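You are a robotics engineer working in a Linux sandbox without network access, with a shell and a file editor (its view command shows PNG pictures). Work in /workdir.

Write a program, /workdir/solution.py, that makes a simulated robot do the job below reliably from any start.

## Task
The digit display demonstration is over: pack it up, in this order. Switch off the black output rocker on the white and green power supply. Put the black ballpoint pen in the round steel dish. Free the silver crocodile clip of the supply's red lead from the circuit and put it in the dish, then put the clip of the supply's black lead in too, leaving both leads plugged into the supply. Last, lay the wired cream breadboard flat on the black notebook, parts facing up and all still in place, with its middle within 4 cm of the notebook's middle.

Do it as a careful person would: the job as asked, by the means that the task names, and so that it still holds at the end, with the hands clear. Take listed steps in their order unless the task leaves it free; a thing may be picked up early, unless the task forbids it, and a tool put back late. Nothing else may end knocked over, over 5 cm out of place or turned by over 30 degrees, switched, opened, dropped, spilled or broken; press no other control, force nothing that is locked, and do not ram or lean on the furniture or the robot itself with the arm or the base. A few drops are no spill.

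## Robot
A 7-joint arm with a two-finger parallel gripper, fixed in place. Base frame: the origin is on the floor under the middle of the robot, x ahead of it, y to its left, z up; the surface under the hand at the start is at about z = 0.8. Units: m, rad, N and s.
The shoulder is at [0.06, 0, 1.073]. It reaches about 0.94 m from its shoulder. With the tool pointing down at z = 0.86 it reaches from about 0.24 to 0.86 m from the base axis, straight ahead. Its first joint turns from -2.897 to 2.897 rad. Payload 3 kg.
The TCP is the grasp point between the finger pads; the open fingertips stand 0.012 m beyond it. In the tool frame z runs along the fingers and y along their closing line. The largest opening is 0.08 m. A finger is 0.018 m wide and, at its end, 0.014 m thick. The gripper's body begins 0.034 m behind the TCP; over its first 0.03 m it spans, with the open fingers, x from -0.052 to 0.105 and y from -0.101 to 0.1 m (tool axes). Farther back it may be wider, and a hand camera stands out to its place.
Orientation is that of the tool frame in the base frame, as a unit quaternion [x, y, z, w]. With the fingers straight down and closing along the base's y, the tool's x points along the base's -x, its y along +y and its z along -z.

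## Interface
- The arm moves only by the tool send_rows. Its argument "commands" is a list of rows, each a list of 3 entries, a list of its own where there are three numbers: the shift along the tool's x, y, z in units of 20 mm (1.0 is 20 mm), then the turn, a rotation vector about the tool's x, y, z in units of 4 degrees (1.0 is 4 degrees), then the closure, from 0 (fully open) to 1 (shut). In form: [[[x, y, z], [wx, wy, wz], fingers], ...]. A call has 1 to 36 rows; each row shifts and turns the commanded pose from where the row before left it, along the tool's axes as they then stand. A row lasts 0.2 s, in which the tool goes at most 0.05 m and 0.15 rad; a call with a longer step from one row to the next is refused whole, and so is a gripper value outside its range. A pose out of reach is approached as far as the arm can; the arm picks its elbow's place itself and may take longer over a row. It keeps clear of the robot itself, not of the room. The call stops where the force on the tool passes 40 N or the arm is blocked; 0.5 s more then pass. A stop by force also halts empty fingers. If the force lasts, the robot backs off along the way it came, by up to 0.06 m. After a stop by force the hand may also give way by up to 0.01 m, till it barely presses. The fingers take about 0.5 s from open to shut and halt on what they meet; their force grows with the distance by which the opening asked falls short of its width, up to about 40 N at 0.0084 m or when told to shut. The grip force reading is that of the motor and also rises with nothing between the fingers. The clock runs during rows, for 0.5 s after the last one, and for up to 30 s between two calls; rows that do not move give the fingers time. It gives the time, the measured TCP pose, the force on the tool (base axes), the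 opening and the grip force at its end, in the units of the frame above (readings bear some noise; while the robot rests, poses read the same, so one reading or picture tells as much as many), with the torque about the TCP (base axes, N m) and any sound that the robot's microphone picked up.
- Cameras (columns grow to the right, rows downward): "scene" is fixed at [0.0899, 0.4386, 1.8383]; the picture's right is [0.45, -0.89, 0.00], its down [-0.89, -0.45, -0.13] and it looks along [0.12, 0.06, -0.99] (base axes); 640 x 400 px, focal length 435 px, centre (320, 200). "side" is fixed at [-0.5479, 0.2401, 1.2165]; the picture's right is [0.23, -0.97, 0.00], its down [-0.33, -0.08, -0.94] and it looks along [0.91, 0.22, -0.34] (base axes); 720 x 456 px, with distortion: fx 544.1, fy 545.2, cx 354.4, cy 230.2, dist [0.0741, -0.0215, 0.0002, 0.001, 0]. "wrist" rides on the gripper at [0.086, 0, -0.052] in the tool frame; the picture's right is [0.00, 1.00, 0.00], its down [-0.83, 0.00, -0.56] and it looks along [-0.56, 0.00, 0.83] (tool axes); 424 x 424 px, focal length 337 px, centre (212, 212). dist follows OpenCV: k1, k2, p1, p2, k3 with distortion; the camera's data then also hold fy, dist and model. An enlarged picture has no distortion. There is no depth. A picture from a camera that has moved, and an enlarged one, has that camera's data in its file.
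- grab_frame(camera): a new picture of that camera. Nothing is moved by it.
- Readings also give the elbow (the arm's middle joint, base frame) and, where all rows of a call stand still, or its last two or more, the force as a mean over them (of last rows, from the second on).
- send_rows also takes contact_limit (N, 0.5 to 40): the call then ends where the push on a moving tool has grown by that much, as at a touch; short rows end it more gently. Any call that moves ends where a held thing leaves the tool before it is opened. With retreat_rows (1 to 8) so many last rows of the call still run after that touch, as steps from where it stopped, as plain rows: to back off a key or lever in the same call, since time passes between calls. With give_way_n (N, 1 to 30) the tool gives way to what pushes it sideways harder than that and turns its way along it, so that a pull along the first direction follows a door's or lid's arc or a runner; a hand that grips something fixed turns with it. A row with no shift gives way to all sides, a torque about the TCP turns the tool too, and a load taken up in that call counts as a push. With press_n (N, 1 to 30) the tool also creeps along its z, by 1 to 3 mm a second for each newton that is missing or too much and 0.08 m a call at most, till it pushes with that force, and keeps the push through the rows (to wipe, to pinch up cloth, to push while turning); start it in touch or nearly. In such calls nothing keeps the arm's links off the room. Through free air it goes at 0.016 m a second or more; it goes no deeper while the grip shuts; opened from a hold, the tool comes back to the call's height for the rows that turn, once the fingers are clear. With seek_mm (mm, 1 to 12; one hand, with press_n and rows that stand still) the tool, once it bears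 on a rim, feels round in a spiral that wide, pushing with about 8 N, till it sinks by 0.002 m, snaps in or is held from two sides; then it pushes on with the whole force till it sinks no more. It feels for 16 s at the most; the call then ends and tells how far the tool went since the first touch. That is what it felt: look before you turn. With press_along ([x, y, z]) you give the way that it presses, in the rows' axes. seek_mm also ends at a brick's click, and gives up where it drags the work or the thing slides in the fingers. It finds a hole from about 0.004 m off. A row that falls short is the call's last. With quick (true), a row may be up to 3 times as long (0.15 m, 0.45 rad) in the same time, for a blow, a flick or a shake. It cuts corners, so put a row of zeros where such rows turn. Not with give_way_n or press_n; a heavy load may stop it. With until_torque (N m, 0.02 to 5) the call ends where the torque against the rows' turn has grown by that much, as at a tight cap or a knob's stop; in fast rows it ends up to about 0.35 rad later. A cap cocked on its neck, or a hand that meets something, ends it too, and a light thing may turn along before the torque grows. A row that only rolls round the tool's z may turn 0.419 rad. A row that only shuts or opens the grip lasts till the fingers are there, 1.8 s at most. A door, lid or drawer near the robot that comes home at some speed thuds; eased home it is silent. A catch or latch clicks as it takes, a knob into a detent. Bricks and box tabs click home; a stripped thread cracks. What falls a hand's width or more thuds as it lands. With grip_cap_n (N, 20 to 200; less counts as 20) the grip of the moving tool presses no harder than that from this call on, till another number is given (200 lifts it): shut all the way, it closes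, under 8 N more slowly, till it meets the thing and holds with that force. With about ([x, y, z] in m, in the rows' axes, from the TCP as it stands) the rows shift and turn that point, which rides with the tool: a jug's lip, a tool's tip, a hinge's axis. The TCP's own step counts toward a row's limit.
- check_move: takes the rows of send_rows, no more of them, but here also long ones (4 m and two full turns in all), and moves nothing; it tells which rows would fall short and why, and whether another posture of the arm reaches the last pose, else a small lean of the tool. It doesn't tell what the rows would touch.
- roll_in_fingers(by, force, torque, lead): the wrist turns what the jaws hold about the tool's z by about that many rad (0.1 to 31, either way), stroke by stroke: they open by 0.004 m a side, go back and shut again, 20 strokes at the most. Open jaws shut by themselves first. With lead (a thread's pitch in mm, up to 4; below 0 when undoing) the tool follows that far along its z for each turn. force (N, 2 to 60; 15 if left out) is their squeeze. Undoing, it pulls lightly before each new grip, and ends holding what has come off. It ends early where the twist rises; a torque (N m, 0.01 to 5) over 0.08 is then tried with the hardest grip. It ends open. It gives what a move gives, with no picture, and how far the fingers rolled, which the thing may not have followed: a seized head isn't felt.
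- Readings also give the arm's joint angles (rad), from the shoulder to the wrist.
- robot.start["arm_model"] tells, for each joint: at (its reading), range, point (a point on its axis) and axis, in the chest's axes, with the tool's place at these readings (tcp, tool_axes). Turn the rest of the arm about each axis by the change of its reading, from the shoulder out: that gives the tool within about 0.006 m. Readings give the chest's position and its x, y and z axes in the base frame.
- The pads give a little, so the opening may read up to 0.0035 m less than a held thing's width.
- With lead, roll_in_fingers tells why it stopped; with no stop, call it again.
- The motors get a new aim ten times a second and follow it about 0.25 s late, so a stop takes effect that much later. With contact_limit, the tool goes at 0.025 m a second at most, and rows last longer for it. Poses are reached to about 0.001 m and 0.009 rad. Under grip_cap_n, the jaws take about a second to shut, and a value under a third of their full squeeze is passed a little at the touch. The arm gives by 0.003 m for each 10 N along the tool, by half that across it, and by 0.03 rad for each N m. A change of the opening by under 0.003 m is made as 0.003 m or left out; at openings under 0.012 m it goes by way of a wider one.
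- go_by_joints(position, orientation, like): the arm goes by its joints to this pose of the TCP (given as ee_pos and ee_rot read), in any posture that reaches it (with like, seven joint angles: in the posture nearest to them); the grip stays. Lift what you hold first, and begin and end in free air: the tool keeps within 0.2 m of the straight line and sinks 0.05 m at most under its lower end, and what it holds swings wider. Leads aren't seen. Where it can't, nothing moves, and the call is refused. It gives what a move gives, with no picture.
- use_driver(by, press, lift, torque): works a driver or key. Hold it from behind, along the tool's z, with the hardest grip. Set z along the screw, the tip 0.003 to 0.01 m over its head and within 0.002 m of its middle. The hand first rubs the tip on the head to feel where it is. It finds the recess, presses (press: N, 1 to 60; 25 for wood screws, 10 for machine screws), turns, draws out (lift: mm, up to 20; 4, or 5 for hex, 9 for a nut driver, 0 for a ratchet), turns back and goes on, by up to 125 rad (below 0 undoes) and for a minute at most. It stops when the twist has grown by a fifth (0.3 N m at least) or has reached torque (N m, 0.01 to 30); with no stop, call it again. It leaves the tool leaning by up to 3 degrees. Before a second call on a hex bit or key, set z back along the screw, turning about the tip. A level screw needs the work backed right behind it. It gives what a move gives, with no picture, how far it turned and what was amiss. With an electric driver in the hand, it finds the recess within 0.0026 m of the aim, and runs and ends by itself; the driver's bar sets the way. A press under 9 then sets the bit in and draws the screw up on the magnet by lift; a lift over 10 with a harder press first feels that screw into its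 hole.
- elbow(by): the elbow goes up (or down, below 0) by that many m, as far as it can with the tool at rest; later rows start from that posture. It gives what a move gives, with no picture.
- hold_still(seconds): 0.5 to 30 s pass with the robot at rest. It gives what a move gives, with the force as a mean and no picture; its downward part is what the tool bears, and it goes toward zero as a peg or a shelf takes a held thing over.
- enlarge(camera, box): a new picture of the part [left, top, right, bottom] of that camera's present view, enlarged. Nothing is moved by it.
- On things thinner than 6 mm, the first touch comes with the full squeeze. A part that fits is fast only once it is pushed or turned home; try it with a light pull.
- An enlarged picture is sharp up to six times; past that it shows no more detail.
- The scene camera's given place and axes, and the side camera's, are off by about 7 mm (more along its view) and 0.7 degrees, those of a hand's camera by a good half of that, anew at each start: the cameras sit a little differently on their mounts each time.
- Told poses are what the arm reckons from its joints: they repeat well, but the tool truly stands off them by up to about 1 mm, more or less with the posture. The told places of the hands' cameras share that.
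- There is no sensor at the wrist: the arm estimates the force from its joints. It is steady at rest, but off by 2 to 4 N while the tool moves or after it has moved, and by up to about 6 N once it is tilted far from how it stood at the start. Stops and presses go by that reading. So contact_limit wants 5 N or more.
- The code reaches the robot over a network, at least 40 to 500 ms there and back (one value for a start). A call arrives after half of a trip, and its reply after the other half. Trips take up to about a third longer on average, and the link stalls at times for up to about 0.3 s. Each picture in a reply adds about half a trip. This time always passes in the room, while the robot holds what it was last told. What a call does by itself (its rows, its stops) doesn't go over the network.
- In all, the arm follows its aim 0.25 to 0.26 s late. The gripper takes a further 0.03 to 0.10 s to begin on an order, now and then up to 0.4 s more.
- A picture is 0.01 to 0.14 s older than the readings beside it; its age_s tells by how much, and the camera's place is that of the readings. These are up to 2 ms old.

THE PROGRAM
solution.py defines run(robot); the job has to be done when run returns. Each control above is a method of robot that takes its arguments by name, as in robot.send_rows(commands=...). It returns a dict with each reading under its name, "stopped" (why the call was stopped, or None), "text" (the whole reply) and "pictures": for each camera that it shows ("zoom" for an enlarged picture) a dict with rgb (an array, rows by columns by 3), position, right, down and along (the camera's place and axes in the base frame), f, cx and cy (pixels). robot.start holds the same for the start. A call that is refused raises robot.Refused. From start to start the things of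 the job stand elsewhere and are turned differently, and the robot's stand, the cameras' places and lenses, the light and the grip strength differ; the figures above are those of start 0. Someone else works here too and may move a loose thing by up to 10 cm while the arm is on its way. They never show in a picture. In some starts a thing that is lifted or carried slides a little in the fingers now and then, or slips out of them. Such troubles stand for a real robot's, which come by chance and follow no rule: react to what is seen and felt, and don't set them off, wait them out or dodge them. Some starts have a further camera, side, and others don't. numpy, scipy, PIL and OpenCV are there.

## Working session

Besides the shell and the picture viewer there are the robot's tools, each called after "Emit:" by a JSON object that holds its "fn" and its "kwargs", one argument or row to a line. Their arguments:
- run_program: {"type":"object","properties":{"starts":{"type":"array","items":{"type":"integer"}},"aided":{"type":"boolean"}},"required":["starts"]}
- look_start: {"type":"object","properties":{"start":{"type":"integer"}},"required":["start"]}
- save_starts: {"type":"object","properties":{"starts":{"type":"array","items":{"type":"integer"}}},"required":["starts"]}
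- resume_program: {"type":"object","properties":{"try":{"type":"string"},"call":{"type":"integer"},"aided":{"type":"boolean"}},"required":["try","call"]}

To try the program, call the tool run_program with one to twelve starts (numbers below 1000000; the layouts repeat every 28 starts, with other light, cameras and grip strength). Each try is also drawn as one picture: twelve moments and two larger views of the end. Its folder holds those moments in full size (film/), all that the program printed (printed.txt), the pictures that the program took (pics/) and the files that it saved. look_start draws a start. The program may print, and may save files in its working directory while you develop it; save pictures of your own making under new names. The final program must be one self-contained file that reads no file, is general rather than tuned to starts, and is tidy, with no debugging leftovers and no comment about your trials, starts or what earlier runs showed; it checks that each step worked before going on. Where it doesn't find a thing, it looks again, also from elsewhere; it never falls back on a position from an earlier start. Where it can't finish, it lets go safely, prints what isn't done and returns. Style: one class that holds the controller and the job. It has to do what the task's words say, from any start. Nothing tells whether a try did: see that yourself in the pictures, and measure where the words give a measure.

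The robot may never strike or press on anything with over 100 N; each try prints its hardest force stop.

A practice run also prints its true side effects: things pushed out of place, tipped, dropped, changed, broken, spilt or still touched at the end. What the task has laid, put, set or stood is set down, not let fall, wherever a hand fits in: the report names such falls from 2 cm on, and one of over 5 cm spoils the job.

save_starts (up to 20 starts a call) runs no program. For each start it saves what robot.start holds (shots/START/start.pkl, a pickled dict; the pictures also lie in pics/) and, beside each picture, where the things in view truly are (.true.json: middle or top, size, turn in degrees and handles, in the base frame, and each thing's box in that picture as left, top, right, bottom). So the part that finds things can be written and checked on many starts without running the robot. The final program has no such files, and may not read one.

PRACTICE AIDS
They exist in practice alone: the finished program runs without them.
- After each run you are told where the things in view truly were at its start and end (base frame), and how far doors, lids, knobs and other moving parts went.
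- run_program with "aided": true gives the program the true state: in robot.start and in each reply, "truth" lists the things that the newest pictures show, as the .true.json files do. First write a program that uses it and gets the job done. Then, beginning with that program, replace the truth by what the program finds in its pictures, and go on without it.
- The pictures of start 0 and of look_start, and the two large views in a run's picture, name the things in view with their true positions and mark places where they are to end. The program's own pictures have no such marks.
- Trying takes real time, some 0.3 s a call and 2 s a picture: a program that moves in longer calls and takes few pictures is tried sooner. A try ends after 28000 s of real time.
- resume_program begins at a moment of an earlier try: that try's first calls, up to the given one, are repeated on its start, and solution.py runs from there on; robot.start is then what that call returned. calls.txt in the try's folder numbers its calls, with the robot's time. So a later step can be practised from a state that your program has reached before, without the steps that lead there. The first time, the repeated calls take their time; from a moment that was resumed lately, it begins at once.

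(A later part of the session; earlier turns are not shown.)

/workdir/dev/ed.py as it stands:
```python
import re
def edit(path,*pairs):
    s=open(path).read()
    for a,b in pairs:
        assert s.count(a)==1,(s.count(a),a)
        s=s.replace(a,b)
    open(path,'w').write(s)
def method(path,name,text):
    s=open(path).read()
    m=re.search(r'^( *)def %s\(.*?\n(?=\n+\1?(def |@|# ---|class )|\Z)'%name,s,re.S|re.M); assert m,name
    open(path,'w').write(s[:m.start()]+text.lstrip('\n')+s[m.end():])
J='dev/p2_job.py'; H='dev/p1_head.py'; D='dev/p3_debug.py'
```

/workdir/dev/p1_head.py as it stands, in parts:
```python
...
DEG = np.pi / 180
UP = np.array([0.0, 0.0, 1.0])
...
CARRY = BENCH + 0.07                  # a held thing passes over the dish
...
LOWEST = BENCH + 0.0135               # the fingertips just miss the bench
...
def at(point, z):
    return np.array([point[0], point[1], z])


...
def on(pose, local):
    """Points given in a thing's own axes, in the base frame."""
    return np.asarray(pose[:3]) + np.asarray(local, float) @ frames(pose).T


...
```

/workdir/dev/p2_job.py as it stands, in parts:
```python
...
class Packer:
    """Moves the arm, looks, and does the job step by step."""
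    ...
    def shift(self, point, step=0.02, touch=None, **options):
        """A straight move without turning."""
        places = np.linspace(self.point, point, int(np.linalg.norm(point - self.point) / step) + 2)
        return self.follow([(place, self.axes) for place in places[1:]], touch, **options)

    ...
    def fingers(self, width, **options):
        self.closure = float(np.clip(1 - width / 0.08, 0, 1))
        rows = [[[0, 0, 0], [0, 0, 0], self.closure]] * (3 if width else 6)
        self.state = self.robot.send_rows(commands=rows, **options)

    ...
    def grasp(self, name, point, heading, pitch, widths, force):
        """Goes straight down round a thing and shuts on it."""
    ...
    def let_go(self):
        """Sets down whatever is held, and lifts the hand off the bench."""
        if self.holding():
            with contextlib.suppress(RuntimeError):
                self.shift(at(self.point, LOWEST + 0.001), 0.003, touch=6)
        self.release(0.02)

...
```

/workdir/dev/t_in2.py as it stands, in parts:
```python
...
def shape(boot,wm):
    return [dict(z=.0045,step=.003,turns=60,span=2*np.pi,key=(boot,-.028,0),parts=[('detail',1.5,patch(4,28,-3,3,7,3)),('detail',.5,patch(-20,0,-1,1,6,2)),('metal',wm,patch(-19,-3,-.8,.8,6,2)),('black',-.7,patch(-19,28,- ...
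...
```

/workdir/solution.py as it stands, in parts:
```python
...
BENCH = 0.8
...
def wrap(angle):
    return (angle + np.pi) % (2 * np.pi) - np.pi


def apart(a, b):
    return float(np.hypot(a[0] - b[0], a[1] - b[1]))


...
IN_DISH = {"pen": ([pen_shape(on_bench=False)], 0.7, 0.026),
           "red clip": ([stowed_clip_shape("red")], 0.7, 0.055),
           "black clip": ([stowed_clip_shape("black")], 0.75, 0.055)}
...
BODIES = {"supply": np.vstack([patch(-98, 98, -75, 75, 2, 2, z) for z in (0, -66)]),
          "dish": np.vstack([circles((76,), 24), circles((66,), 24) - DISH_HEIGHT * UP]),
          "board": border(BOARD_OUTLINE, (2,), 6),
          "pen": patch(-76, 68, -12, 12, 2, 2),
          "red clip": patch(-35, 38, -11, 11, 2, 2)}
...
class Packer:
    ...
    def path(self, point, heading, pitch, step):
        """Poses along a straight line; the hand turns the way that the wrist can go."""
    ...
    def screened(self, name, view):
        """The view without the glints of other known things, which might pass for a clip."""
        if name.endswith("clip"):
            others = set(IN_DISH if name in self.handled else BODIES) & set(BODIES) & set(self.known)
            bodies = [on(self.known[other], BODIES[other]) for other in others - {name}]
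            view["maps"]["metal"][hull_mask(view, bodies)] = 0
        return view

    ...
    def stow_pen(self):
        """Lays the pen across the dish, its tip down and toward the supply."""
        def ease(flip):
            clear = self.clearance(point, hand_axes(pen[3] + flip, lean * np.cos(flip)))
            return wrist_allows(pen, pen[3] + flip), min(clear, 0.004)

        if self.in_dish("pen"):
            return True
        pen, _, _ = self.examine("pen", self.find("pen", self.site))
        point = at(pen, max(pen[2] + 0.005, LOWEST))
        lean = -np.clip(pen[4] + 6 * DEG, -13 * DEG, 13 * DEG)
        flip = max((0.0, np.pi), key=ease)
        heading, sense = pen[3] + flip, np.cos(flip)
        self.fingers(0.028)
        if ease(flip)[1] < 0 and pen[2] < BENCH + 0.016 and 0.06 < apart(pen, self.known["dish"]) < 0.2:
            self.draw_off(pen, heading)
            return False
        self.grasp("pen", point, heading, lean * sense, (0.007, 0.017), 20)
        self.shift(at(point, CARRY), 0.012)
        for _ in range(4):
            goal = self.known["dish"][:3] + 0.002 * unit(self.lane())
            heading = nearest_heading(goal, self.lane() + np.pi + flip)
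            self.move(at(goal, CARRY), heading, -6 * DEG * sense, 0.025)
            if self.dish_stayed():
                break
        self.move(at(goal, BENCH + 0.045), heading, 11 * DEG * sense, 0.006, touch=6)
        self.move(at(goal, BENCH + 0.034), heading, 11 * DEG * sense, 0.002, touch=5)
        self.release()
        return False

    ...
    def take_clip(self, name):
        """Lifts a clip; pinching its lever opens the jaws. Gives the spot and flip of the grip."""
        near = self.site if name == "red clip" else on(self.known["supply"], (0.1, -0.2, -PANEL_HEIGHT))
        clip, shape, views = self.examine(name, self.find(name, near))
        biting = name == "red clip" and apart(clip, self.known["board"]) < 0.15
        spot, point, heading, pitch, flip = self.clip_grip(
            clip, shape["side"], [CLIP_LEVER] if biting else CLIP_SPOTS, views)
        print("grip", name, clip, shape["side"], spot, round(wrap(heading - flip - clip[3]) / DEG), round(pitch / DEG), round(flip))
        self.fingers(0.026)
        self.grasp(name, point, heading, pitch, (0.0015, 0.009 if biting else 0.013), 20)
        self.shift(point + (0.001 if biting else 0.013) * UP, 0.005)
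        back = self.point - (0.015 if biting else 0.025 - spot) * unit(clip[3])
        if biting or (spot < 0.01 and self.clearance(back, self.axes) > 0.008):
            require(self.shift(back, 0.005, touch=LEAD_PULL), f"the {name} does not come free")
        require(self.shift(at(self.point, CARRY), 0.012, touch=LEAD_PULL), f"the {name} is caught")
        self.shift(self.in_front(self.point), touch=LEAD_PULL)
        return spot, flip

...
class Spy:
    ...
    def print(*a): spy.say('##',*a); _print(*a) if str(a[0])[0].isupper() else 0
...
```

```bash
cd /workdir && cat dev/p1_head.py
```

```text
"""Packs up the digit display demonstration.

Things are found by laying outline models over colour maps of the pictures:
roughly with the scene camera, then closely with the hand camera. A pose is
(x, y, z, heading, rise), where rise lifts the front end of a long thing.
"""
import contextlib
import itertools

import cv2
import numpy as np
from scipy.optimize import least_squares
from scipy.spatial.transform import Rotation

DEG = np.pi / 180
UP = np.array([0.0, 0.0, 1.0])

BENCH = 0.8
SHOULDER = np.array([0.06, 0.0, 1.073])
MAST = (-0.15, 0.17)                  # on the robot's stand; the forearm cannot pass it
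ARM_SPAN = 0.711                      # shoulder to wrist, elbow still bent
WRIST_RANGE = (-108 * DEG, 198 * DEG)  # hand heading against the arm's bearing
LEANING_TIP = (-0.004, 0.0, 0.012)    # where shut, leaning fingers touch, in tool axes
MOUNT_TOLERANCE = np.array([0.004, 0.004, 0.008, 0.007, 0.007, 0.007])

DISH_RIM, DISH_HEIGHT, DISH_FLOOR = 0.074, 0.042, BENCH + 0.014
BOARD_WIDTH, BOARD_HEIGHT = 0.0545, 0.0085
BOARD_GRIP = (0.065, -BOARD_WIDTH / 2, 0.005)  # across the bare end of its nearer half
NOTEBOOK_HEIGHT = 0.013
PANEL_HEIGHT = 0.066
LEAD_PULL = 6                         # N; a harder pull drags the supply
LEAD_LENGTH = 0.495                   # socket to clip, at which the shorter lead is still slack
CARRY = BENCH + 0.07                  # a held thing passes over the dish
CRUISE = BENCH + 0.082                # over the things, and under the lamp
LOWEST = BENCH + 0.0135               # the fingertips just miss the bench


# ---------------------------------------------------------------- geometry

def unit(heading):
    return np.array([np.cos(heading), np.sin(heading), 0.0])


def at(point, z):
    return np.array([point[0], point[1], z])


def wrap(angle):
    return (angle + np.pi) % (2 * np.pi) - np.pi


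def apart(a, b):
    return float(np.hypot(a[0] - b[0], a[1] - b[1]))


def direction(a, b):
    return float(np.arctan2(b[1] - a[1], b[0] - a[0]))


def bearing(point):
    return direction(SHOULDER, point)


def turn(vector):
    return Rotation.from_rotvec(vector).as_matrix()


def frames(poses):
    """The axes (as columns) of things at these poses."""
    poses = np.asarray(poses, float)
    angles = np.stack([poses[..., 3], -poses[..., 4]], -1)
    return Rotation.from_euler("ZY", angles).as_matrix()


def on(pose, local):
    """Points given in a thing's own axes, in the base frame."""
    return np.asarray(pose[:3]) + np.asarray(local, float) @ frames(pose).T


def within(pose, points):
    """Points of the base frame, in a thing's own axes."""
    return (np.asarray(points) - pose[:3]) @ frames(pose)


def facing_away(board):
    """The board looks the same turned half round: its pose with y away from the robot."""
    return board + np.array([0, 0, 0, np.pi, 0]) * (within(board, SHOULDER)[1] > 0)


def require(condition, trouble):
    if not condition:
        raise RuntimeError(trouble)


def hand_axes(heading, pitch=0.0):
    """Fingers down, camera looking along heading; pitch lifts the camera."""
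    axes = np.column_stack([-unit(heading), unit(heading + np.pi / 2), -UP])
    return axes @ turn([0.0, pitch, 0.0])


def heading_of(axes):
    return float(np.arctan2(-axes[0, 1], axes[1, 1]))


def wrist_angle(point, heading):
    """The heading against the arm's bearing, as the wrist has to take it."""
    middle = np.mean(WRIST_RANGE)
    return middle + wrap(heading - bearing(point) - middle)


def wrist_allows(point, heading):
    return WRIST_RANGE[0] <= wrist_angle(point, heading) <= WRIST_RANGE[1]


def nearest_heading(point, heading):
    return bearing(point) + np.clip(wrist_angle(point, heading), *WRIST_RANGE)


def stretch(point, axes):
    """How far the wrist stands from the shoulder at this pose of the tool."""
    to_wrist = point - 0.2072 * axes[:, 2] - SHOULDER
    along = to_wrist @ axes[:, 2]
    return np.hypot(along, np.linalg.norm(to_wrist - along * axes[:, 2]) - 0.088)


def leaned(point, axes):
    """The axes, leaned outward just as far as reaching the point needs."""
    for lean in np.arange(0.0, 0.8, 0.01):
        tried = turn(lean * unit(bearing(point) - np.pi / 2)) @ axes
        if stretch(point, tried) < ARM_SPAN:
            break
    return tried


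# ------------------------------------------------------------------ shapes

def patch(x0, x1, y0, y1, nx, ny, z=0.0):
    """A grid of points. Shapes are drawn in mm and kept in m."""
    xs, ys = np.linspace(x0, x1, nx), np.linspace(y0, y1, ny)
    return np.array([(x, y, z) for x in xs for y in ys]) / 1000


def border(corners, offsets, step, closed=True):
    """Points along an anticlockwise outline, shifted outward by each offset."""
    corners = np.array(corners, float)
    ends = np.roll(corners, -1, 0) if closed else corners[1:]
    points = []
    for a, b in zip(corners, ends):
        length = np.linalg.norm(b - a)
        outward = np.array([b[1] - a[1], a[0] - b[0]]) / length
        count = max(1, round(length / step))
        points += [(*(a + (b - a) * (k + 0.5) / count + offset * outward), 0.0)
                   for k in range(count) for offset in offsets]
    return np.array(points) / 1000


def box(x0, x1, y0, y1):
    return [(x0, y0), (x1, y0), (x1, y1), (x0, y1)]


def circles(radii, count):
    angles = np.arange(count) * 2 * np.pi / count
    return np.array([radius * unit(a) for radius in radii for a in angles]) / 1000


def pen_shape(on_bench):
    """The pen, tip along x. Unlike a thing's dark edge, it has the same ground on both sides."""
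    side = [(-73, -2.8), (-64, -2.8), (-62, -5), (-30, -6), (25, -6), (42, -4.8), (55, -2.8), (64, -0.5)]
    outline = side + [(x, -y) for x, y in reversed(side)]
    past_ends = np.vstack([patch(-83, -75, -1.5, 1.5, 4, 2), patch(66, 76, 0, 0, 8, 1)])
    ground = -0.35 if on_bench else 0.35
    return dict(z=0.008, step=0.004, turns=90, span=2 * np.pi, key=("black", -0.03, 0.0),
                parts=[("black", 2.5, border(outline, (-1.2,), 5)),
                       ("metal", 0.1, patch(3, 28, -2, 2, 9, 3)),
                       ("black", -2, border(outline, (1.3, 5), 5)),
                       ("black", -0.5, past_ends),
                       ("plain", ground, patch(-66, 24, 12, 16, 8, 2)),
                       ("plain", ground, patch(-66, 24, -16, -12, 8, 2))])


def clip_shape(boot, side, up):
    """A crocodile clip, nose along x, its lever toward (0, side, up)."""
    if side:
        head = [(11, 1), (12, 4), (11, 7.5), (15, 1.5), (15, 7), (19, 2), (19, 4.5), (19, 6.5),
                (23, 2.5), (23, 6.3), (27, 3), (27, 5.8), (31, 4.5), (34, 4.5), (6, 0), (5, 8.3)]
        outline = [(8, -2.5), (36, 3), (36, 6), (10, 9.5), (1, 10)]
        head = np.c_[head, np.zeros(len(head))] / 1000 * (1, side, 1)
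        around = border(outline, (1.5, 3.5), 5, False) * (1, side, 1)
    else:
        head = patch(5, 34, -2, 2, 8, 2, 4.5 * up)
        outline = [(1, -6.5), (36, -4), (36, 4), (1, 6.5)]
        around = border(outline, (1.5, 3.5), 5, False) + 0.0045 * up * UP
    around = np.vstack([around, patch(-19, -3, -4.3, 4.3, 5, 2), patch(-19, -3, -7, 7, 5, 2)])
    return dict(z=0.0045, step=0.003, turns=60, span=2 * np.pi, side=side,
                key=("metal", 0.016, 0.004 * side),
                parts=[("metal", 1, head),
                       ("metal", 1, patch(-20, -4, -0.8, 0.8, 6, 2)),
                       ("metal", -1.5, around),
                       (boot, 1, patch(-34, -22, -1.3, 1.3, 5, 2)),
                       (boot, -0.5, patch(-34, -22, -6, 6, 4, 2))])


def stowed_clip_shape(boot):
    """A clip on the dish's steel, from which it stands out by its fine detail alone."""
    middle = patch(-19, 28, -1, 1, 10, 2)
    return dict(z=0.0045, step=0.003, turns=60, span=2 * np.pi, key=(boot, -0.028, 0.0),
                parts=[("detail", 1.5, patch(4, 28, -3, 3, 7, 3)),
                       ("detail", 0.5, patch(-20, 0, -1, 1, 6, 2)),
                       ("metal", 0.2, patch(-19, -3, -0.8, 0.8, 6, 2)),
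                       ("black", -0.7, middle),
                       ("red", -0.7, middle),
                       (boot, 1.5, patch(-34, -22, -1.3, 1.3, 5, 2)),
                       (boot, -0.5, patch(-34, -22, -6, 6, 4, 2))])


BOARD_OUTLINE = [(-48.5, -54.5), (116.5, -54.5), (116.5, 0), (48.5, 0),
                 (48.5, 54.5), (-116.5, 54.5), (-116.5, 0), (-48.5, 0)]
COVER = box(-105, 105, -77, 77)
PANEL, DISPLAY, ROCKER = box(-92, 92, -68, 70), box(-76, 76, 24, 53), box(60, 80, -60, -32)
LEVERS = ((-1, 0), (1, 0), (0, 1), (0, -1))

# Each part is (colour, weight, points); a negative weight wants the colour absent.
# The search starts from the places that show the key's colour.
SHAPES = {
    "board": [dict(z=BOARD_HEIGHT, step=0.01, turns=24, span=np.pi, key=("cream", 0.08, -0.027),
                   parts=[("cream", 1, border(BOARD_OUTLINE, (-1, -3, -8, -20), 14)),
                          ("cream", -1, border(BOARD_OUTLINE, (1, 3, 8, 16), 14))])],
    "supply": [dict(z=PANEL_HEIGHT, step=0.006, turns=48, span=2 * np.pi, key=("red", -0.068, -0.046),
                    parts=[("bright", 1, border(PANEL, (-2, -6), 14)),
                           ("bright", -1, border(PANEL[1:] + PANEL[:1], (2, 6), 14, False)),
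                           ("bright", -0.7, border(DISPLAY, (-1, -3), 12)),
                           ("bright", 0.7, border(DISPLAY, (1, 3), 12)),
                           ("bright", -0.4, border(ROCKER, (-1, -3, -6), 6)),
                           ("bright", 0.4, border(ROCKER, (1, 3, 6), 6)),
                           ("red", 0.3, patch(-72, -64, -53, -39, 2, 4, 5))])],
    "dish": [dict(z=DISH_HEIGHT, step=0.006, turns=1, span=0.0, key=("plain", 0.0, 0.0),
                  parts=[("plain", 1, circles((73, 71, 67), 48)),
                         ("plain", 0.5, circles((55, 35), 16)),
                         ("plain", -1, circles((75, 77, 81), 48))])],
    "notebook": [dict(z=NOTEBOOK_HEIGHT, step=0.014, turns=18, span=np.pi, key=("plain", 0.0, 0.0),
                      parts=[("plain", 1, border(COVER, (-2, -6, -14), 20)),
                             ("plain", 1, patch(-80, 80, -50, 50, 5, 4)),
                             ("bright", -1, border(COVER, (-8,), 20)),
                             ("plain", -1, border(COVER, (2, 6, 14), 20))])],
    "pen": [pen_shape(on_bench=True), pen_shape(on_bench=False)],
    "red clip": [clip_shape("red", *lever) for lever in LEVERS],
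    "black clip": [clip_shape("black", *lever) for lever in LEVERS],
}

# The least score that counts as a sighting, and the TCP's height for looking.
LEAST_SCORE = {"board": 0.73, "supply": 0.7, "dish": 0.7, "notebook": 0.83,
               "pen": 0.75, "red clip": 0.8, "black clip": 0.8}
LOOK_HEIGHT = {"board": 1.0, "supply": 1.06, "dish": 0.96, "notebook": 1.05,
               "pen": 0.96, "red clip": 0.96, "black clip": 0.96}
# Things inside the dish: their shapes, least score, and how far from its middle they may lie.
IN_DISH = {"pen": ([pen_shape(on_bench=False)], 0.7, 0.026),
           "red clip": ([stowed_clip_shape("red")], 0.7, 0.055),
           "black clip": ([stowed_clip_shape("black")], 0.75, 0.055)}

# Corners of the room that each thing takes up, in its own axes.
BODIES = {"supply": np.vstack([patch(-98, 98, -75, 75, 2, 2, z) for z in (0, -66)]),
          "dish": np.vstack([circles((76,), 24), circles((66,), 24) - DISH_HEIGHT * UP]),
          "board": border(BOARD_OUTLINE, (2,), 6),
          "pen": patch(-76, 68, -12, 12, 2, 2),
          "red clip": patch(-35, 38, -11, 11, 2, 2)}

# The underside of the hand's body and camera, in tool axes.
HAND = np.vstack([patch(-26, 26, -101, 101, 5, 17, -34), patch(-30, 30, -101, 101, 5, 17, -64),
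                  patch(-52, -30, -40, 40, 3, 7, -34), patch(-52, -30, -40, 40, 3, 7, -64),
                  patch(40, 106, -25, 25, 7, 5, -37)])
FINGERS = np.vstack([patch(-8, 8, -25, 25, 2, 5, 10), patch(-9, 9, -38, 38, 2, 5, -22)])

# Where a clip may be taken, along it from its middle, and what speaks against each place:
# leads catch on a nose that stands out of the fingers.
CLIP_SPOTS = {0.011: 0.0, 0.003: 0.15, 0.021: 0.2, -0.011: 0.5, -0.018: 0.6, -0.026: 0.7}
CLIP_LEVER = 0.003


# ---------------------------------------------------------------- pictures

def as_view(picture, error=np.zeros(6)):
    """A picture with its camera shifted and turned by the mount's error."""
    axes = np.column_stack([picture["right"], picture["down"], picture["along"]])
    return dict(rgb=np.ascontiguousarray(picture["rgb"], np.uint8), picture=picture,
                f=float(picture["f"]), centre=np.array([picture["cx"], picture["cy"]]) - 0.5,
                place=picture["position"] + axes @ error[:3], axes=axes @ turn(error[3:]))


def project(view, points):
    seen = (np.asarray(points) - view["place"]) @ view["axes"]
    return view["centre"] + view["f"] * seen[..., :2] / np.maximum(seen[..., 2:], 1e-3)


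def backproject(view, pixels, z):
    flat = (np.asarray(pixels, float) - view["centre"]) / view["f"]
    rays = np.concatenate([flat, np.ones_like(flat[..., :1])], -1) @ view["axes"].T
    return view["place"] + rays * (z - view["place"][2]) / np.minimum(rays[..., 2:], -1e-3)


def sample(view, image, points, outside=0.5):
    """An image's values at a table of points (rows by columns by 3)."""
    pixels = np.clip(project(view, points), -9, 9000).astype(np.float32)
    return cv2.remap(image, pixels, None, cv2.INTER_LINEAR,
                     borderMode=cv2.BORDER_CONSTANT, borderValue=outside)


def plan_grid(pose, half_x, half_y, step):
    xs, ys = np.meshgrid(np.arange(-half_x, half_x, step), np.arange(half_y, -half_y, -step))
    return on(pose, np.stack([xs, ys, np.zeros_like(xs)], -1))


def log_colours(rgb, blur):
    return np.log(cv2.GaussianBlur(rgb.astype(np.float32), (0, 0), blur) + 6)


def bench_colour(rgb):
    """The (log) colour of the bench: the bluest large part of a picture."""
    colours = log_colours(rgb, 2).reshape(-1, 3)
    blue = colours[:, 2] - colours[:, 0]
    return np.median(colours[abs(blue - np.percentile(blue, 88)) < 0.08], 0)


def add_maps(view, bench, hidden, doubt=1.0):
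    """Gives the view a map from 0 to 1 for each colour; 0.5 where it is hidden.

    doubt is how much a hidden point of a shape weighs against one in sight.
    """
    def above(values, level, softness):
        return np.clip(0.5 + (values - level) / (2 * softness), 0, 1)

    sharp, soft = log_colours(view["rgb"], 0.6), log_colours(view["rgb"], 1.2) - bench
    window = int(0.02 * view["f"] / max(view["place"][2] - BENCH, 0.1)) * 2 + 1
    ground = np.log(cv2.medianBlur(view["rgb"], min(max(window, 15), 151)) + np.float32(6))
    red = above(sharp[..., 0] - sharp[..., 1] - bench[0] + bench[1], 0.62, 0.15)
    warm = above(soft[..., 0] - soft[..., 2], 0.15, 0.07)
    fine = abs(soft[..., 1] + bench[1] - log_colours(view["rgb"], 2.5)[..., 1])
    maps = dict(
        red=red,
        detail=above(cv2.GaussianBlur(fine, (0, 0), 2.5), 0.04, 0.012),
        plain=np.maximum(warm, above(soft[..., 1], 0.6, 0.15)),
        cream=above(soft[..., 0], 0.42, 0.2) * warm,
        bright=above(sharp[..., 1] - bench[1], 0.45, 0.2) * (1 - red),
        metal=above(sharp[..., 0] - ground[..., 0], 0.3, 0.2) * (1 - red),
        black=above(np.minimum(ground[..., 2], bench[2] + 0.3) - sharp[..., 2], 0.45, 0.2) * (1 - red))
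    view["maps"] = {colour: np.where(hidden, 0.5, values).astype(np.float32)
                    for colour, values in maps.items()}
    view["doubt"] = doubt
    return view


def match(shape, poses, views):
    """How well the shape agrees with the views at each pose, from 0 to 1."""
    axes = frames(poses).transpose(0, 2, 1)
    total = np.zeros(len(poses))
    for colour, weight, points in shape["parts"]:
        placed = poses[:, None, :3] + points @ axes
        for view in views:
            votes = sample(view, view["maps"][colour], placed) - 0.5
            share = 0.5 + votes.sum(1) / np.where(votes == 0, view["doubt"], 1).sum(1)
            total += abs(weight) * np.log(0.02 + 0.98 * (share if weight > 0 else 1 - share))
    return np.exp(total / len(views) / sum(abs(part[1]) for part in shape["parts"]))


def refine(shape, pose, views, in_space=False):
    """Climbs to the best pose nearby; in_space frees the height and the rise."""
    swing = shape["span"] / shape["turns"]
    sizes = [shape["step"], shape["step"], shape["step"] * in_space, swing, swing * in_space]
    moves = np.array(list(itertools.product(*[(0, -s, s) if s else (0,) for s in sizes])), float)
    for scale in (1, 0.5, 0.25, 0.12, 0.06, 0.03):
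        for _ in range(8):
            steps = moves * scale
            steps[:, :3] = steps[:, :3] @ turn(pose[3] * UP).T
            scores = match(shape, pose + steps, views)
            pose = pose + steps[scores.argmax()]
            if scores.argmax() == 0:
                break
    return pose, float(scores.max())


def search(shapes, view, around, radius, floor=BENCH):
    """The places within radius where a thing may be: (score, pose, shape), best first."""
    found = []
    for shape in shapes:
        colour, key_x, key_y = shape["key"]
        half = radius + np.hypot(key_x, key_y)
        grid = plan_grid([*around[:2], floor + shape["z"], 0, 0], half, half, shape["step"])
        keys = grid[sample(view, view["maps"][colour], grid) > 0.55]
        poses = []
        for heading in np.arange(shape["turns"]) * shape["span"] / shape["turns"]:
            middles = keys - key_x * unit(heading) - key_y * unit(heading + np.pi / 2)
            poses.append(np.c_[middles, np.full(len(keys), heading), np.zeros(len(keys))])
        poses = np.vstack(poses)
        poses = poses[np.linalg.norm(poses[:, :2] - around[:2], axis=1) < radius]
        if not len(poses):
            continue
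        rough = dict(parts=[(c, w, p[::len(p) // 48 * 4 + 1]) for c, w, p in shape["parts"]])
        scores = np.concatenate([match(rough, poses[k:k + 8000], [view])
                                 for k in range(0, len(poses), 8000)])
        for _ in range(5):
            start = poses[scores.argmax()]
            pose, score = refine(shape, start, [view])
            found.append((score, pose, shape))
            near = np.linalg.norm(poses[:, :2] - start[:2], axis=1) < 5 * shape["step"]
            scores[near & (abs(wrap(poses[:, 3] - start[3])) < 0.5)] = 0
    return sorted(found, key=lambda item: -item[0])


def hull_mask(view, bodies):
    """Where convex bodies, each given by its corners, hide the view."""
    mask = np.zeros(view["rgb"].shape[:2], np.uint8)
    for corners in bodies:
        ahead = corners[(corners - view["place"]) @ view["axes"][:, 2] > 0.015]
        if len(ahead):
            cv2.fillConvexPoly(mask, cv2.convexHull(project(view, ahead).round().astype(np.int32)), 1)
    return mask > 0


def finger_mask(view, point, axes, width):
    """Where the fingers hide the hand camera's view."""
    finger = np.array([(x, width / 2 + y, z) for x in (-0.011, 0.011) for y, z in
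                       ((-0.001, 0.013), (0.016, 0.013), (0.029, -0.024), (-0.001, -0.034))])
    return hull_mask(view, [point + finger * (1, side, 1) @ axes.T for side in (-1, 1)])


def arm_mask(view, point, axes, elbow):
    """Where the arm hides a fixed camera's view."""
    mask = np.zeros(view["rgb"].shape[:2], np.uint8)
    palm, wrist = point - 0.06 * axes[:, 2], point - 0.22 * axes[:, 2]
    links = [(at(SHOULDER, BENCH), SHOULDER, 0.1), (SHOULDER, elbow, 0.08), (elbow, wrist, 0.075),
             (wrist, palm, 0.05), (palm - 0.08 * axes[:, 1], palm + 0.08 * axes[:, 1], 0.035),
             (palm, palm + 0.09 * axes[:, 0], 0.025), (palm, point, 0.02)]
    for a, b, radius in links:
        for centre in np.linspace(a, b, 12):
            depth = max((centre - view["place"]) @ view["axes"][:, 2], 0.1)
            pixel = np.clip(project(view, centre), -20000, 20000)
            cv2.circle(mask, (int(pixel[0]), int(pixel[1])), int(view["f"] * radius / depth), 1, -1)
    return mask > 0


def dish_contents(view, dish):
    """The poses of the things seen well inside the dish.

    Each is faded out before the next is sought, since the pen could pass for a black clip.
    """
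    contents, maps = {}, view["maps"]
    maps["detail"] *= hull_mask(view, [at(dish, DISH_FLOOR) + circles((54,), 24)])
    for name, (shapes, least, radius) in IN_DISH.items():
        for score, pose, _ in search(shapes, view, dish, 0.08, DISH_FLOOR + 0.004)[:1]:
            if score > least - 0.08 and name in BODIES:
                covered = hull_mask(view, [on(pose, BODIES[name])])
                for colour, share in (("detail", 0.2), ("metal", 0.2), ("black", 0.7)):
                    maps[colour][covered] *= share
            if score > least and apart(pose, dish) < radius:
                contents[name] = pose
    return contents


def mount_error(pictures, board):
    """The hand camera's shift and turn on its mount, from several pictures of the board.

    It is the error at which the marks on the board fall on the same places in all of them.
    """
    height, sift = board[2], cv2.SIFT_create(contrastThreshold=0.015)
    grid = plan_grid(board, 0.125, 0.06, 0.0005)

    def marks(view):
        plan = sample(view, cv2.cvtColor(view["rgb"], cv2.COLOR_RGB2GRAY), grid, 0)
        spots = {(*spot.pt, spot.size, spot.octave) for spot in sift.detect(plan)}
        spots = [cv2.KeyPoint(x, y, size, 0, 0, octave) for x, y, size, octave in sorted(spots)]
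        spots, looks = sift.compute(plan, spots)
        cells = np.array([spot.pt for spot in spots]).reshape(-1, 2)
        return grid[0, 0] + cells @ [grid[0, 1] - grid[0, 0], grid[1, 0] - grid[0, 0]], looks

    def gaps(error):
        views = [as_view(picture, error) for picture in pictures]
        return np.vstack([backproject(views[i], a, height) - backproject(views[j], b, height)
                          for i, j, a, b in pairs])[:, :2]

    error = np.zeros(6)
    for reach, spreads in ((0.025, (0.01, 0.004, 0.002, 0.001)), (0.004, (0.001, 0.0005, 0.0005))):
        views, pairs = [as_view(picture, error) for picture in pictures], []
        seen = [marks(view) for view in views]
        for i, j in itertools.combinations(range(len(views)), 2):
            if min(len(seen[i][0]), len(seen[j][0])) < 10:
                continue
            near = np.linalg.norm(seen[i][0][:, None] - seen[j][0], axis=2) < reach
            best = cv2.BFMatcher().knnMatch(seen[i][1], seen[j][1], 2, near.astype(np.uint8))
            best = [m[0] for m in best if len(m) == 2 and m[0].distance < 0.75 * m[1].distance]
            pairs.append((i, j, project(views[i], seen[i][0][[m.queryIdx for m in best]]),
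                          project(views[j], seen[j][0][[m.trainIdx for m in best]])))
        if sum(len(pair[2]) for pair in pairs) < 20:
            return None
        for spread in spreads:
            trust = 1 / (1 + (gaps(error) ** 2).sum(1, keepdims=True) / spread ** 2)
            error = least_squares(lambda e: np.r_[(gaps(e) * trust).ravel() / 0.002,
                                                  e / MOUNT_TOLERANCE], error).x
    return error if (np.linalg.norm(gaps(error), axis=1) < 0.0007).sum() > 20 else None


def shows_zero(view, supply):
    """Whether the voltmeter reads 0.00, that is, its first digit looks like its last."""
    def digit(x, margin):
        place = np.r_[on(supply, (x, 0.0385, 0.0)), supply[3:]]
        grid = plan_grid(place, 0.0055 + margin, 0.009 + margin, 0.0004)
        return sample(view, view["rgb"][..., 1].astype(np.float32), grid)

    likeness = cv2.matchTemplate(digit(-0.032, 0.012), digit(-0.060, 0.0), cv2.TM_CCOEFF_NORMED)
    print("digits", likeness.max())
    return likeness.max() > 0.85
```

```bash
cd /workdir && cat dev/grips.py; python3 dev/grips.py 18 | tail -120; cat dev/p3_debug.py
```

```text
import sys,glob,re
for d in sorted(glob.glob('runs/*/log.txt')):
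    if int(d[5:8])<int(sys.argv[1]): continue
    L=open(d).read().split('\n')
    for i,l in enumerate(L):
        if l.startswith('## grip'):
            side,spot,skew,pitch,flip=l.split(']')[1].split()
            w=None;res='ok'
            for m in L[i+1:i+70]:
                if 'grasp/fingers' in m and w is None: w=re.search(r' w (\S+)',m).group(1)
                if 'FORCED' in m: res='forced';break
                if m.startswith('## Trying'): res=m[17:];break
                if 'release/fingers' in m: break
            print(l.split()[2],spot,'side',side,'w',w,'skew',skew,res,d[5:-8])
black -0.026 side -1 w 0.0056 skew 15 ok 019_start119
red 0.003 side -1 w 0.0052 skew -4 ok 019_start119
black 0.003 side -1 w 0.0059 skew -4 ok 019_start119
black 0.013 side -1 w 0.0061 skew 11 ok 019_start122
red 0.003 side -1 w 0.0059 skew -4 ok 019_start122
black 0.013 side -1 w 0.0059 skew -4 ok 019_start122
black 0.003 side -1 w 0.0059 skew -4 ok 019_start123
red 0.003 side -1 w 0.006 skew -4 ok 019_start123
black 0.013 side -1 w 0.0064 skew -4 ok 019_start123
black 0.021 side -1 w 0.006 skew -4 ok 019_start124
red 0.003 side -1 w 0.0057 skew -4 ok 019_start124
black 0.013 side -1 w 0.0061 skew -4 ok 019_start124
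black 0.003 side -1 w 0.0061 skew -34 ok 019_start127
red 0.003 side -1 w 0.0061 skew -4 ok 019_start127
black 0.003 side -1 w 0.0054 skew -4 ok 019_start127
black 0.021 side -1 w 0.0038 skew -4 ok 019_start139
red 0.003 side -1 w 0.0061 skew -4 ok 019_start139
black 0.013 side -1 w 0.0069 skew -4 ok 019_start139
black 0.003 side -1 w 0.0083 skew -4 the black lead is caught 023_start142
black 0.013 side -1 w 0.0064 skew -4 ok 023_start142
red 0.003 side -1 w 0.0054 skew -4 ok 023_start142
black 0.021 side -1 w 0.0058 skew -4 ok 023_start142
black 0.013 side -1 w 0.006 skew -34 ok 023_start144
red 0.003 side -1 w 0.006 skew -4 ok 023_start144
black 0.013 side -1 w 0.006 skew -4 ok 023_start144
black 0.021 side -1 w 0.0072 skew -4 ok 023_start149
red 0.003 side -1 w 0.0062 skew -4 ok 023_start149
black 0.003 side -1 w 0.0058 skew -4 the black clip slipped out 023_start149
black 0.013 side -1 w 0.006 skew -4 ok 023_start153
red 0.003 side -1 w 0.006 skew -4 ok 023_start153
black 0.003 side -1 w 0.0056 skew -4 ok 023_start153
black 0.003 side -1 w 0.0047 skew -4 ok 023_start154
red 0.003 side -1 w 0.0062 skew -4 ok 023_start154
black 0.013 side -1 w 0.0059 skew -4 the black clip slipped out 023_start154
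black 0.013 side -1 w 0.006 skew -4 ok 023_start154
black 0.021 side -1 w 0.0059 skew -4 ok 023_start156
red 0.003 side -1 w 0.0059 skew -4 ok 023_start156
black 0.013 side -1 w 0.0059 skew -4 ok 023_start156
black 0.013 side -1 w 0.0059 skew -4 ok 023_start157
red 0.003 side -1 w 0.0057 skew -4 ok 023_start157
black 0.013 side -1 w 0.0062 skew -4 ok 023_start157
black 0.003 side -1 w 0.0062 skew -4 ok 024_start158
red 0.003 side -1 w 0.0059 skew -4 forced 024_start158
red 0.003 side -1 w 0.006 skew -4 ok 024_start158
black 0.013 side -1 w 0.0062 skew -4 forced 024_start158
black 0.013 side -1 w 0.006 skew -4 the black clip slipped out 024_start160
black 0.013 side -1 w 0.006 skew -4 forced 024_start160
black 0.013 side -1 w 0.0084 skew -4 ok 024_start160
red 0.003 side -1 w 0.0052 skew -4 forced 024_start160
black 0.013 side 1 w 0.0064 skew 4 ok 024_start160
black 0.013 side -1 w 0.0067 skew -4 forced 024_start161
black 0.013 side -1 w 0.0063 skew -4 forced 024_start161
black 0.013 side -1 w 0.0059 skew -4 the black clip slipped out 024_start161
black 0.013 side -1 w 0.0059 skew -4 ok 024_start161
red 0.003 side -1 w 0.0059 skew -4 ok 024_start161
black 0.013 side -1 w 0.0059 skew -4 ok 024_start161
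black 0.003 side -1 w 0.0061 skew -4 ok 024_start162
red 0.003 side -1 w 0.0059 skew -4 ok 024_start162
black 0.013 side -1 w 0.0061 skew -4 ok 024_start162
black -0.011 side -1 w 0.0048 skew 0 forced 024_start163
black 0.013 side -1 w 0.0062 skew -4 ok 024_start163
red 0.003 side -1 w 0.0059 skew -4 forced 024_start163
black 0.013 side -1 w 0.0062 skew -4 ok 024_start163
black 0.013 side -1 w 0.0058 skew -4 forced 024_start165
black 0.013 side -1 w 0.0061 skew -4 ok 024_start165
red 0.003 side -1 w 0.0058 skew -4 forced 024_start165
red 0.003 side 0 w 0.0061 skew 0 ok 024_start165
black 0.013 side -1 w 0.0061 skew -4 forced 024_start165
black 0.013 side -1 w 0.0058 skew -4 ok 024_start165
black 0.021 side -1 w 0.0 skew -34 the black clip is not in the fingers 024_start166
black 0.021 side -1 w 0.0062 skew -19 forced 024_start166
black 0.013 side -1 w 0.0062 skew -4 forced 024_start166
black 0.013 side -1 w 0.0062 skew -4 ok 024_start166
red 0.003 side -1 w 0.0062 skew -4 ok 024_start166
black 0.013 side -1 w 0.0062 skew -4 ok 024_start166
black 0.011 side -1 w 0.0068 skew -4 ok 025_start168
red 0.003 side -1 w 0.006 skew -4 forced 025_start168
red 0.011 side -1 w 0.0065 skew -4 ok 025_start168
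black 0.011 side -1 w 0.0061 skew -4 forced 025_start168
black 0.003 side 0 w 0.0066 skew 0 ok 025_start168
black 0.003 side -1 w 0.0057 skew -4 ok 025_start171
red 0.003 side -1 w 0.0063 skew -4 forced 025_start171
red 0.011 side 0 w 0.0063 skew 0 ok 025_start171
black 0.011 side -1 w 0.008 skew -4 forced 025_start171
black 0.003 side -1 w 0.008 skew -4 ok 025_start171
black 0.011 side -1 w 0.0061 skew -4 ok 025_start185
red 0.003 side -1 w 0.0057 skew -4 forced 025_start185
red 0.011 side -1 w 0.0063 skew -4 ok 025_start185
black 0.011 side -1 w 0.0059 skew -4 forced 025_start185
black 0.011 side -1 w 0.0059 skew -4 the black clip slipped out 025_start185
black 0.003 side -1 w 0.0053 skew -4 ok 025_start185
black 0.011 side -1 w 0.0061 skew -4 ok 026_start179
red 0.003 side -1 w 0.0061 skew -4 forced 026_start179
red 0.003 side -1 w 0.008 skew -19 the red clip slipped out 026_start179
black 0.011 side -1 w 0.0061 skew -4 forced 026_start179
black 0.011 side -1 w 0.0061 skew -4 ok 026_start179
black 0.011 side -1 w 0.0061 skew -4 ok 028_start179
red 0.003 side -1 w 0.0053 skew -19 forced 028_start179
red -0.011 side -1 w 0.0049 skew 0 ok 028_start179
black 0.011 side -1 w 0.0061 skew -4 forced 028_start179
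black 0.011 side -1 w 0.0061 skew -4 ok 028_start179
black 0.011 side -1 w 0.0059 skew -4 ok 028_start185
red 0.003 side -1 w 0.0051 skew -4 forced 028_start185
red 0.011 side -1 w 0.0063 skew -4 ok 028_start185
black 0.011 side -1 w 0.0061 skew -4 forced 028_start185
black 0.003 side -1 w 0.0055 skew -4 ok 028_start185
black 0.011 side -1 w 0.0062 skew -4 ok 029_start197
red 0.003 side -1 w 0.0062 skew -4 ok 029_start197
black 0.011 side -1 w 0.0087 skew -4 ok 029_start197
black 0.011 side -1 w 0.0059 skew -19 the black clip slipped out 029_start202
black 0.011 side -1 w 0.0059 skew -4 the black clip slipped out 029_start202
black 0.011 side -1 w 0.0059 skew -4 the black clip slipped out 029_start202
black 0.011 side -1 w 0.0059 skew -4 ok 029_start202
red 0.003 side -1 w 0.005 skew -4 ok 029_start202
black 0.011 side -1 w 0.0058 skew -4 ok 029_start202


# ---- DEBUG
import pickle, traceback
np.set_printoptions(precision=4, suppress=True, linewidth=200)
HAZARD={}; MAXDROPS=1; FOOL=1.0; NEAR=0
class Spy:
    def __init__(s, r):
        s.r=r; s.start=r.start; s.Refused=r.Refused; s.T={}; s.log=[]; s.n=0; s.out=open('log.txt','w'); s.note(r.start); s.state=r.start; s.p=None; s.drops={}; s.rng=np.random.default_rng(int(r.start['pictures']['scene']['position'][0]*1e6)%2**31)
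    def note(s,x):
        tr=x.get('truth')
        if tr:
            for t in (tr['things'] if isinstance(tr,dict) else tr):
                o=s.T.get(t['name']); s.T[t['name']]=t
                if o and t['name'] in('ballpoint pen','steel parts dish','notebook','wired breadboard','red lead alligator clip','black lead alligator clip','bench power supply') and np.linalg.norm(np.subtract(o['centre'],t['centre']))>.004: s.say('   TRUE',t['name'],o['centre'],'->',t['centre'],t.get('yaw'),t.get('tilt'))
    def drop(s,kw):
        p=s.p; L=p.load
        if not L or not p.holding() or s.drops.get(L,0)>=MAXDROPS or any(f.name=='let_go' for f in traceback.extract_stack()): return
        pt,ax=p.point,p.axes
        for i,r in enumerate(kw['commands']):
            pt=pt+ax@np.array(r[0])*.02; ax=ax@turn(np.array(r[1])*4*DEG)
            if pt[2]>.84 and (s.rng.random()<HAZARD.get(L,0)*(.3+np.linalg.norm(r[0])) or NEAR and L!='board' and not s.drops.get(L) and .07<apart(pt,p.known['dish'])<NEAR):
                s.drops[L]=s.drops.get(L,0)+1
                x=s.r.send_rows(**dict(kw,commands=kw['commands'][:i+1]))
                s.r.send_rows(commands=[[[0,0,0],[0,0,0],1-(x['width']+.012)/.08]]*2)
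                x=s.r.send_rows(commands=[[[0,0,0],[0,0,0],1]]*5); s.n+=2
                x['stopped']='FORCED DROP'; _print('forced drop',L,np.round(pt,3)); return x
    def say(s,*a): _print(*a,file=s.out,flush=True)
    def __getattr__(s,k):
        def f(**kw):
            x=s.drop(kw) if k=='send_rows' else None
            x=x or getattr(s.r,k)(**kw); s.n+=1; s.note(x)
            who='/'.join(fr.name for fr in traceback.extract_stack()[:-1] if hasattr(Packer,fr.name) and fr.name not in('run','attempt','follow','picture'))
            if k in('send_rows','go_by_joints'):
                s.state=x; s.say(s.n,who,np.array(x['ee_pos']),'h%.0f'%(heading_of(Rotation.from_quat(x['ee_rot']).as_matrix())/DEG),'F',np.round(x['wrist_force'],1),'w',x['width'],x['finger_force'],(x['stopped'] or '')[:90],'q%.1f,%.1f'%tuple(x['joint angles'][0:3:2]),'SHORT '+x['out of reach, approached as far as the arm can'] if 'out of reach, approached as far as the arm can' in x else '')
            for c,p in x.get('pictures',{}).items():
                s.log.append(dict(n=s.n,who=who,cam=c,pic=p,T=dict(s.T),state={q:s.state[q] for q in('ee_pos','ee_rot','width','elbow')},known=dict(s.p.known))); s.say(s.n,who,'PIC',c,len(s.log)-1)
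            return x
        return f
_print=print; _search=search; _refine=refine
def run(robot):
    global print, search, refine
    spy=Spy(robot); p=spy.p=Packer(spy)
    def print(*a): spy.say('##',*a); _print(*a) if str(a[0])[0].isupper() else 0
    def search(name,*a,**k):
        F=_search(name,*a,**k); spy.say('   search',([n for n in SHAPES if SHAPES[n] is name]+['stowed '+name[0]['key'][0]])[0],[round(f[0],2) for f in F[:4]],F[0][1] if F else ''); return F
    def refine(shape,pose,views,in_space=False):
        r=_refine(shape,pose,views,in_space)
        if traceback.extract_stack()[-2].name not in('search','<genexpr>'): spy.say('   refine',r[0],round(r[1],2))
        return r
    ex=p.examine
    def examine(name,pose):
        r=ex(name,pose); t=spy.T.get({'pen':'ballpoint pen'}.get(name,name.replace(' ',' lead alligator ')))
        spy.say('   examined',name,r[0],'%.2f'%match(r[1],r[0][None],r[2])[0],'err',np.round(-1000*within(r[0],t['centre']),1) if t else ''); return r
    p.examine=examine
    fi=p.find; fooled=set()
    step=lambda: [f.name for f in traceback.extract_stack() if f.name in('stow_pen','stow_clip','shelve_board')][-1:].__repr__()
    def find(name,near):
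        r=fi(name,near)
        if name in('dish','notebook','pen','board') and 'supply' in p.known and (name,step()) not in fooled and spy.rng.random()<FOOL:
            fooled.add((name,step())); d=spy.rng.uniform(.04,.1)*unit(spy.rng.uniform(0,6.28)); r=p.known[name]=r+np.r_[d,0,0]; print('Fooled',name,d)
        return r
    p.find=find
    try: p.run()
    finally:
        try:
            if 'dish' in p.known: p.scene_view(p.known['dish'][:3],.11)
            p.scene_view()
        except Exception as e: spy.say(e)
        pickle.dump(dict(log=spy.log,mount=p.mount,bench=p.bench,shift=p.scene_shift,T=spy.T),open('data.pkl','wb'))
```

```bash
cd /workdir && grep -n 'force' runs/029_start202/log.txt | head; sed -n 90,96p runs/029_start202/calls.txt | cut -c1-160; cat dev/mk.sh
cat dev/p1_head.py dev/p2_job.py > solution.py
cat >> solution.py <<'E'

def run(robot):
    p=Packer(robot)
    clip=np.array([0.2600,0.672,0.8045,1.66,0])
    spot=0.003
    place=on(clip,(spot,-0.0035,0)); point=at(place,LOWEST); heading=clip[3]-4*DEG+np.pi
    p.fingers(0.026)
    try:
        p.grasp('black clip',point,heading,0,(0.0015,0.013),20)
        print(p.state['width'],p.state['finger_force'])
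        p.shift(point+0.013*UP,0.005)
        p.shift(at(p.point,CARRY),0.012,touch=6)
        print('held',p.state['width'])
    except RuntimeError as e: print(e,p.point)
    p.let_go()
E
```

```text
32:26 switch_off/move [0.142  0.835  0.8853] h-89 F [-2.2 -2.2 -0.5] w 0.0 0.1 stopped in row 11: the force on the tool passed its limit at 40 N (the readings are from a q1.2,0.4 
108:76 stow_pen/move [0.045  0.4425 0.8377] h86 F [ 0.3 -1.9 -1.2] w 0.0112 17.2 stopped in row 6: the force on the tool changed by as much as was asked; the commanded pos q1.6,-0.0 
437:266 shelve_board/draw_near/move [0.4849 0.7194 0.8231] h-121 F [ 0.9 -3.9 -0.3] w 0.001 0.4 stopped in row 6: the force on the tool changed by as much as was asked; the commanded pos q0.8,0.4 
90 144.6 s grab_frame
91 148.0 s send_rows
92 148.1 s grab_frame
93 152.8 s send_rows
94 156.6 s send_rows
95 158.0 s send_rows
96 159.7 s send_rows
cd /workdir; cat dev/p1_head.py dev/p2_job.py > dev/final.py; if [ "$1" = final ]; then cp dev/final.py solution.py; else cat dev/final.py dev/p3_debug.py > solution.py; fi; python3 -c "import solution"
```

Emit:
{"fn": "resume_program", "kwargs": {
  "try": "029_start202",
  "call": 92,
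  "aided": true
}}

```text
start 202: the program ran to its end; ended at 167 s after 9 calls; force stops 1, the hardest at 40 N; side effects: black lead alligator clip was let fall 2 cm into its place; picture: runs/030_start202/film.png
truly, at the start (base frame, m): supply output switch middle [0.14, 0.844, 0.87], turned to 10.0 degrees (shut -10.0, open 10.0); ballpoint pen middle [0.434, 0.658, 0.811], turned -77.0 degrees; steel parts dish middle [0.044, 0.446, 0.821], turned -41.0 degrees; red lead alligator clip middle [0.377, 0.638, 0.803], turned -14.0 degrees; black lead alligator clip middle [0.263, 0.67, 0.803], turned 11.0 degrees; wired breadboard middle [0.435, 0.748, 0.804], turned 0.0 degrees; notebook middle [0.476, 0.434, 0.806], turned -72.0 degrees
truly, at the end (base frame, m): supply output switch middle [0.14, 0.844, 0.87], turned to -10.0 degrees (shut -10.0, open 10.0); ballpoint pen middle [0.046, 0.442, 0.829], turned -94.0 degrees; steel parts dish middle [0.044, 0.446, 0.821], turned -41.0 degrees; red lead alligator clip middle [0.377, 0.638, 0.804], turned -14.0 degrees; black lead alligator clip middle [0.261, 0.666, 0.804], turned 8.0 degrees; wired breadboard middle [0.435, 0.748, 0.804], turned 0.0 degrees; notebook middle [0.476, 0.434, 0.806], turned -72.0 degrees; black lead clip jaw middle [0.264, 0.688, 0.804], turned to -2.2 degrees (shut 0.0, open 21.0); black supply lead middle [0.175, 0.681, 0.815]; red supply lead middle [0.162, 0.661, 0.814]; red lead clip jaw middle [0.388, 0.657, 0.804], turned to 0.1 degrees (shut 0.0, open 21.0); ten-way switch block middle [0.407, 0.72, 0.81], turned 0.0 degrees; seven-segment display middle [0.406, 0.776, 0.81], turned 0.0 degrees; bit four jumper middle [0.429, 0.748, 0.816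], turned 0.0 degrees; bit eight jumper middle [0.433, 0.746, 0.817], turned 0.0 degrees; bit two jumper middle [0.429, 0.748, 0.813], turned 0.0 degrees
truly, parts that move: supply output switch turns from -10 (shut) to 10 (open) degrees: 10 at the start, -10 to 10 on the way, -10 at the end; red lead clip jaw turns from 0 (shut) to 21 (open) degrees: 0.1 at the start, 0.1 to 0.1 on the way, 0.1 at the end; black lead clip jaw turns from 0 (shut) to 21 (open) degrees: -2.2 at the start, -2.2 to 16.5 on the way, -2.2 at the end; supply mains switch turns from -10 (shut) to 10 (open) degrees: 10 at the start, 10 to 10 on the way, 10 at the end; current limit selector turns from 0 (shut) to 120 (open) degrees: 80 at the start, 80 to 80 on the way, 80 at the end; voltage selector turns from 0 (shut) to 160 (open) degrees: 80 at the start, 80 to 80 on the way, 80 at the end; bench lamp head turns from 0 (shut) to 45 (open) degrees: -0 at the start, -0 to -0 on the way, -0 at the end
0.0053 23.0
the black clip slipped out [0.2631 0.6746 0.8486]
```

```bash
cd /workdir && python3 - <<'E'
import sys; sys.path.insert(0,'dev')
from ed import *
edit(H,('    print("digits", likeness.max())\n',''),
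 ('''    side = [(-73, -2.8), (-64, -2.8), (-62, -5), (-30, -6), (25, -6), (42, -4.8), (55, -2.8), (64, -0.5)]
''','''    side = [(-73, -2.8), (-64, -2.8), (-62, -5), (-30, -6),
            (25, -6), (42, -4.8), (55, -2.8), (64, -0.5)]
'''))
edit(J,('''        print("grip", name, clip, shape["side"], spot, round(wrap(heading - flip - clip[3]) / DEG), round(pitch / DEG), round(flip))
''',''),
('''        if ease(flip)[1] < 0 and pen[2] < BENCH + 0.016 and 0.06 < apart(pen, self.known["dish"]) < 0.2:
''','''        beside_dish = pen[2] < BENCH + 0.016 and 0.06 < apart(pen, self.known["dish"]) < 0.2
        if beside_dish and ease(flip)[1] < 0:
'''),
('''            others = set(IN_DISH if name in self.handled else BODIES) & set(BODIES) & set(self.known)
            bodies = [on(self.known[other], BODIES[other]) for other in others - {name}]
''','''            # A clip that has been carried may have come to lie on one of the large things.
            others = ("pen", "red clip") if name in self.handled else BODIES
            bodies = [on(self.known[other], BODIES[other]) for other in others
                      if other != name and other in self.known]
'''))
edit(D,('FOOL=1.0','FOOL=0'))
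E
sh dev/mk.sh final; awk 'length>105{print FILENAME": "FNR": "length}' solution.py; wc -l solution.py; python3 -m pyflakes solution.py 2>&1 | head; grep -n print solution.py
```

```text
solution.py: 604: 106
solution.py: 719: 107
solution.py: 1031: 107
1100 solution.py
python3.13: No module named pyflakes
1080:                print(f"Trying again: {trouble}")
1096:        print("Not done: " + "; ".join(step[0] for step in steps) if steps else "All packed up.")
```

```bash
cd /workdir && sed -n '604p;719p;1031p' solution.py; python3 - <<'E'
import ast,re
src=open('solution.py').read(); t=ast.parse(src)
names=set()
for n in ast.walk(t):
    if isinstance(n,(ast.FunctionDef,ast.ClassDef)): names.add(n.name)
for n in t.body:
    if isinstance(n,ast.Assign):
        for x in ast.walk(n.targets[0]):
            if isinstance(x,ast.Name): names.add(x.id)
print([n for n in names if len(re.findall(r'\b'+n+r'\b',src))<2])
E
```

```text
                    position=self.state["ee_pos"], orientation=self.state["ee_rot"], like=joints.tolist())
        found = [item for lift in lifts for item in search(SHAPES[name], view, near, radius, BENCH + lift)]
                gap = min(np.linalg.norm((on(pose, outline) - self.known["dish"][:3])[:, :2], axis=1).min()
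['__init__']
```

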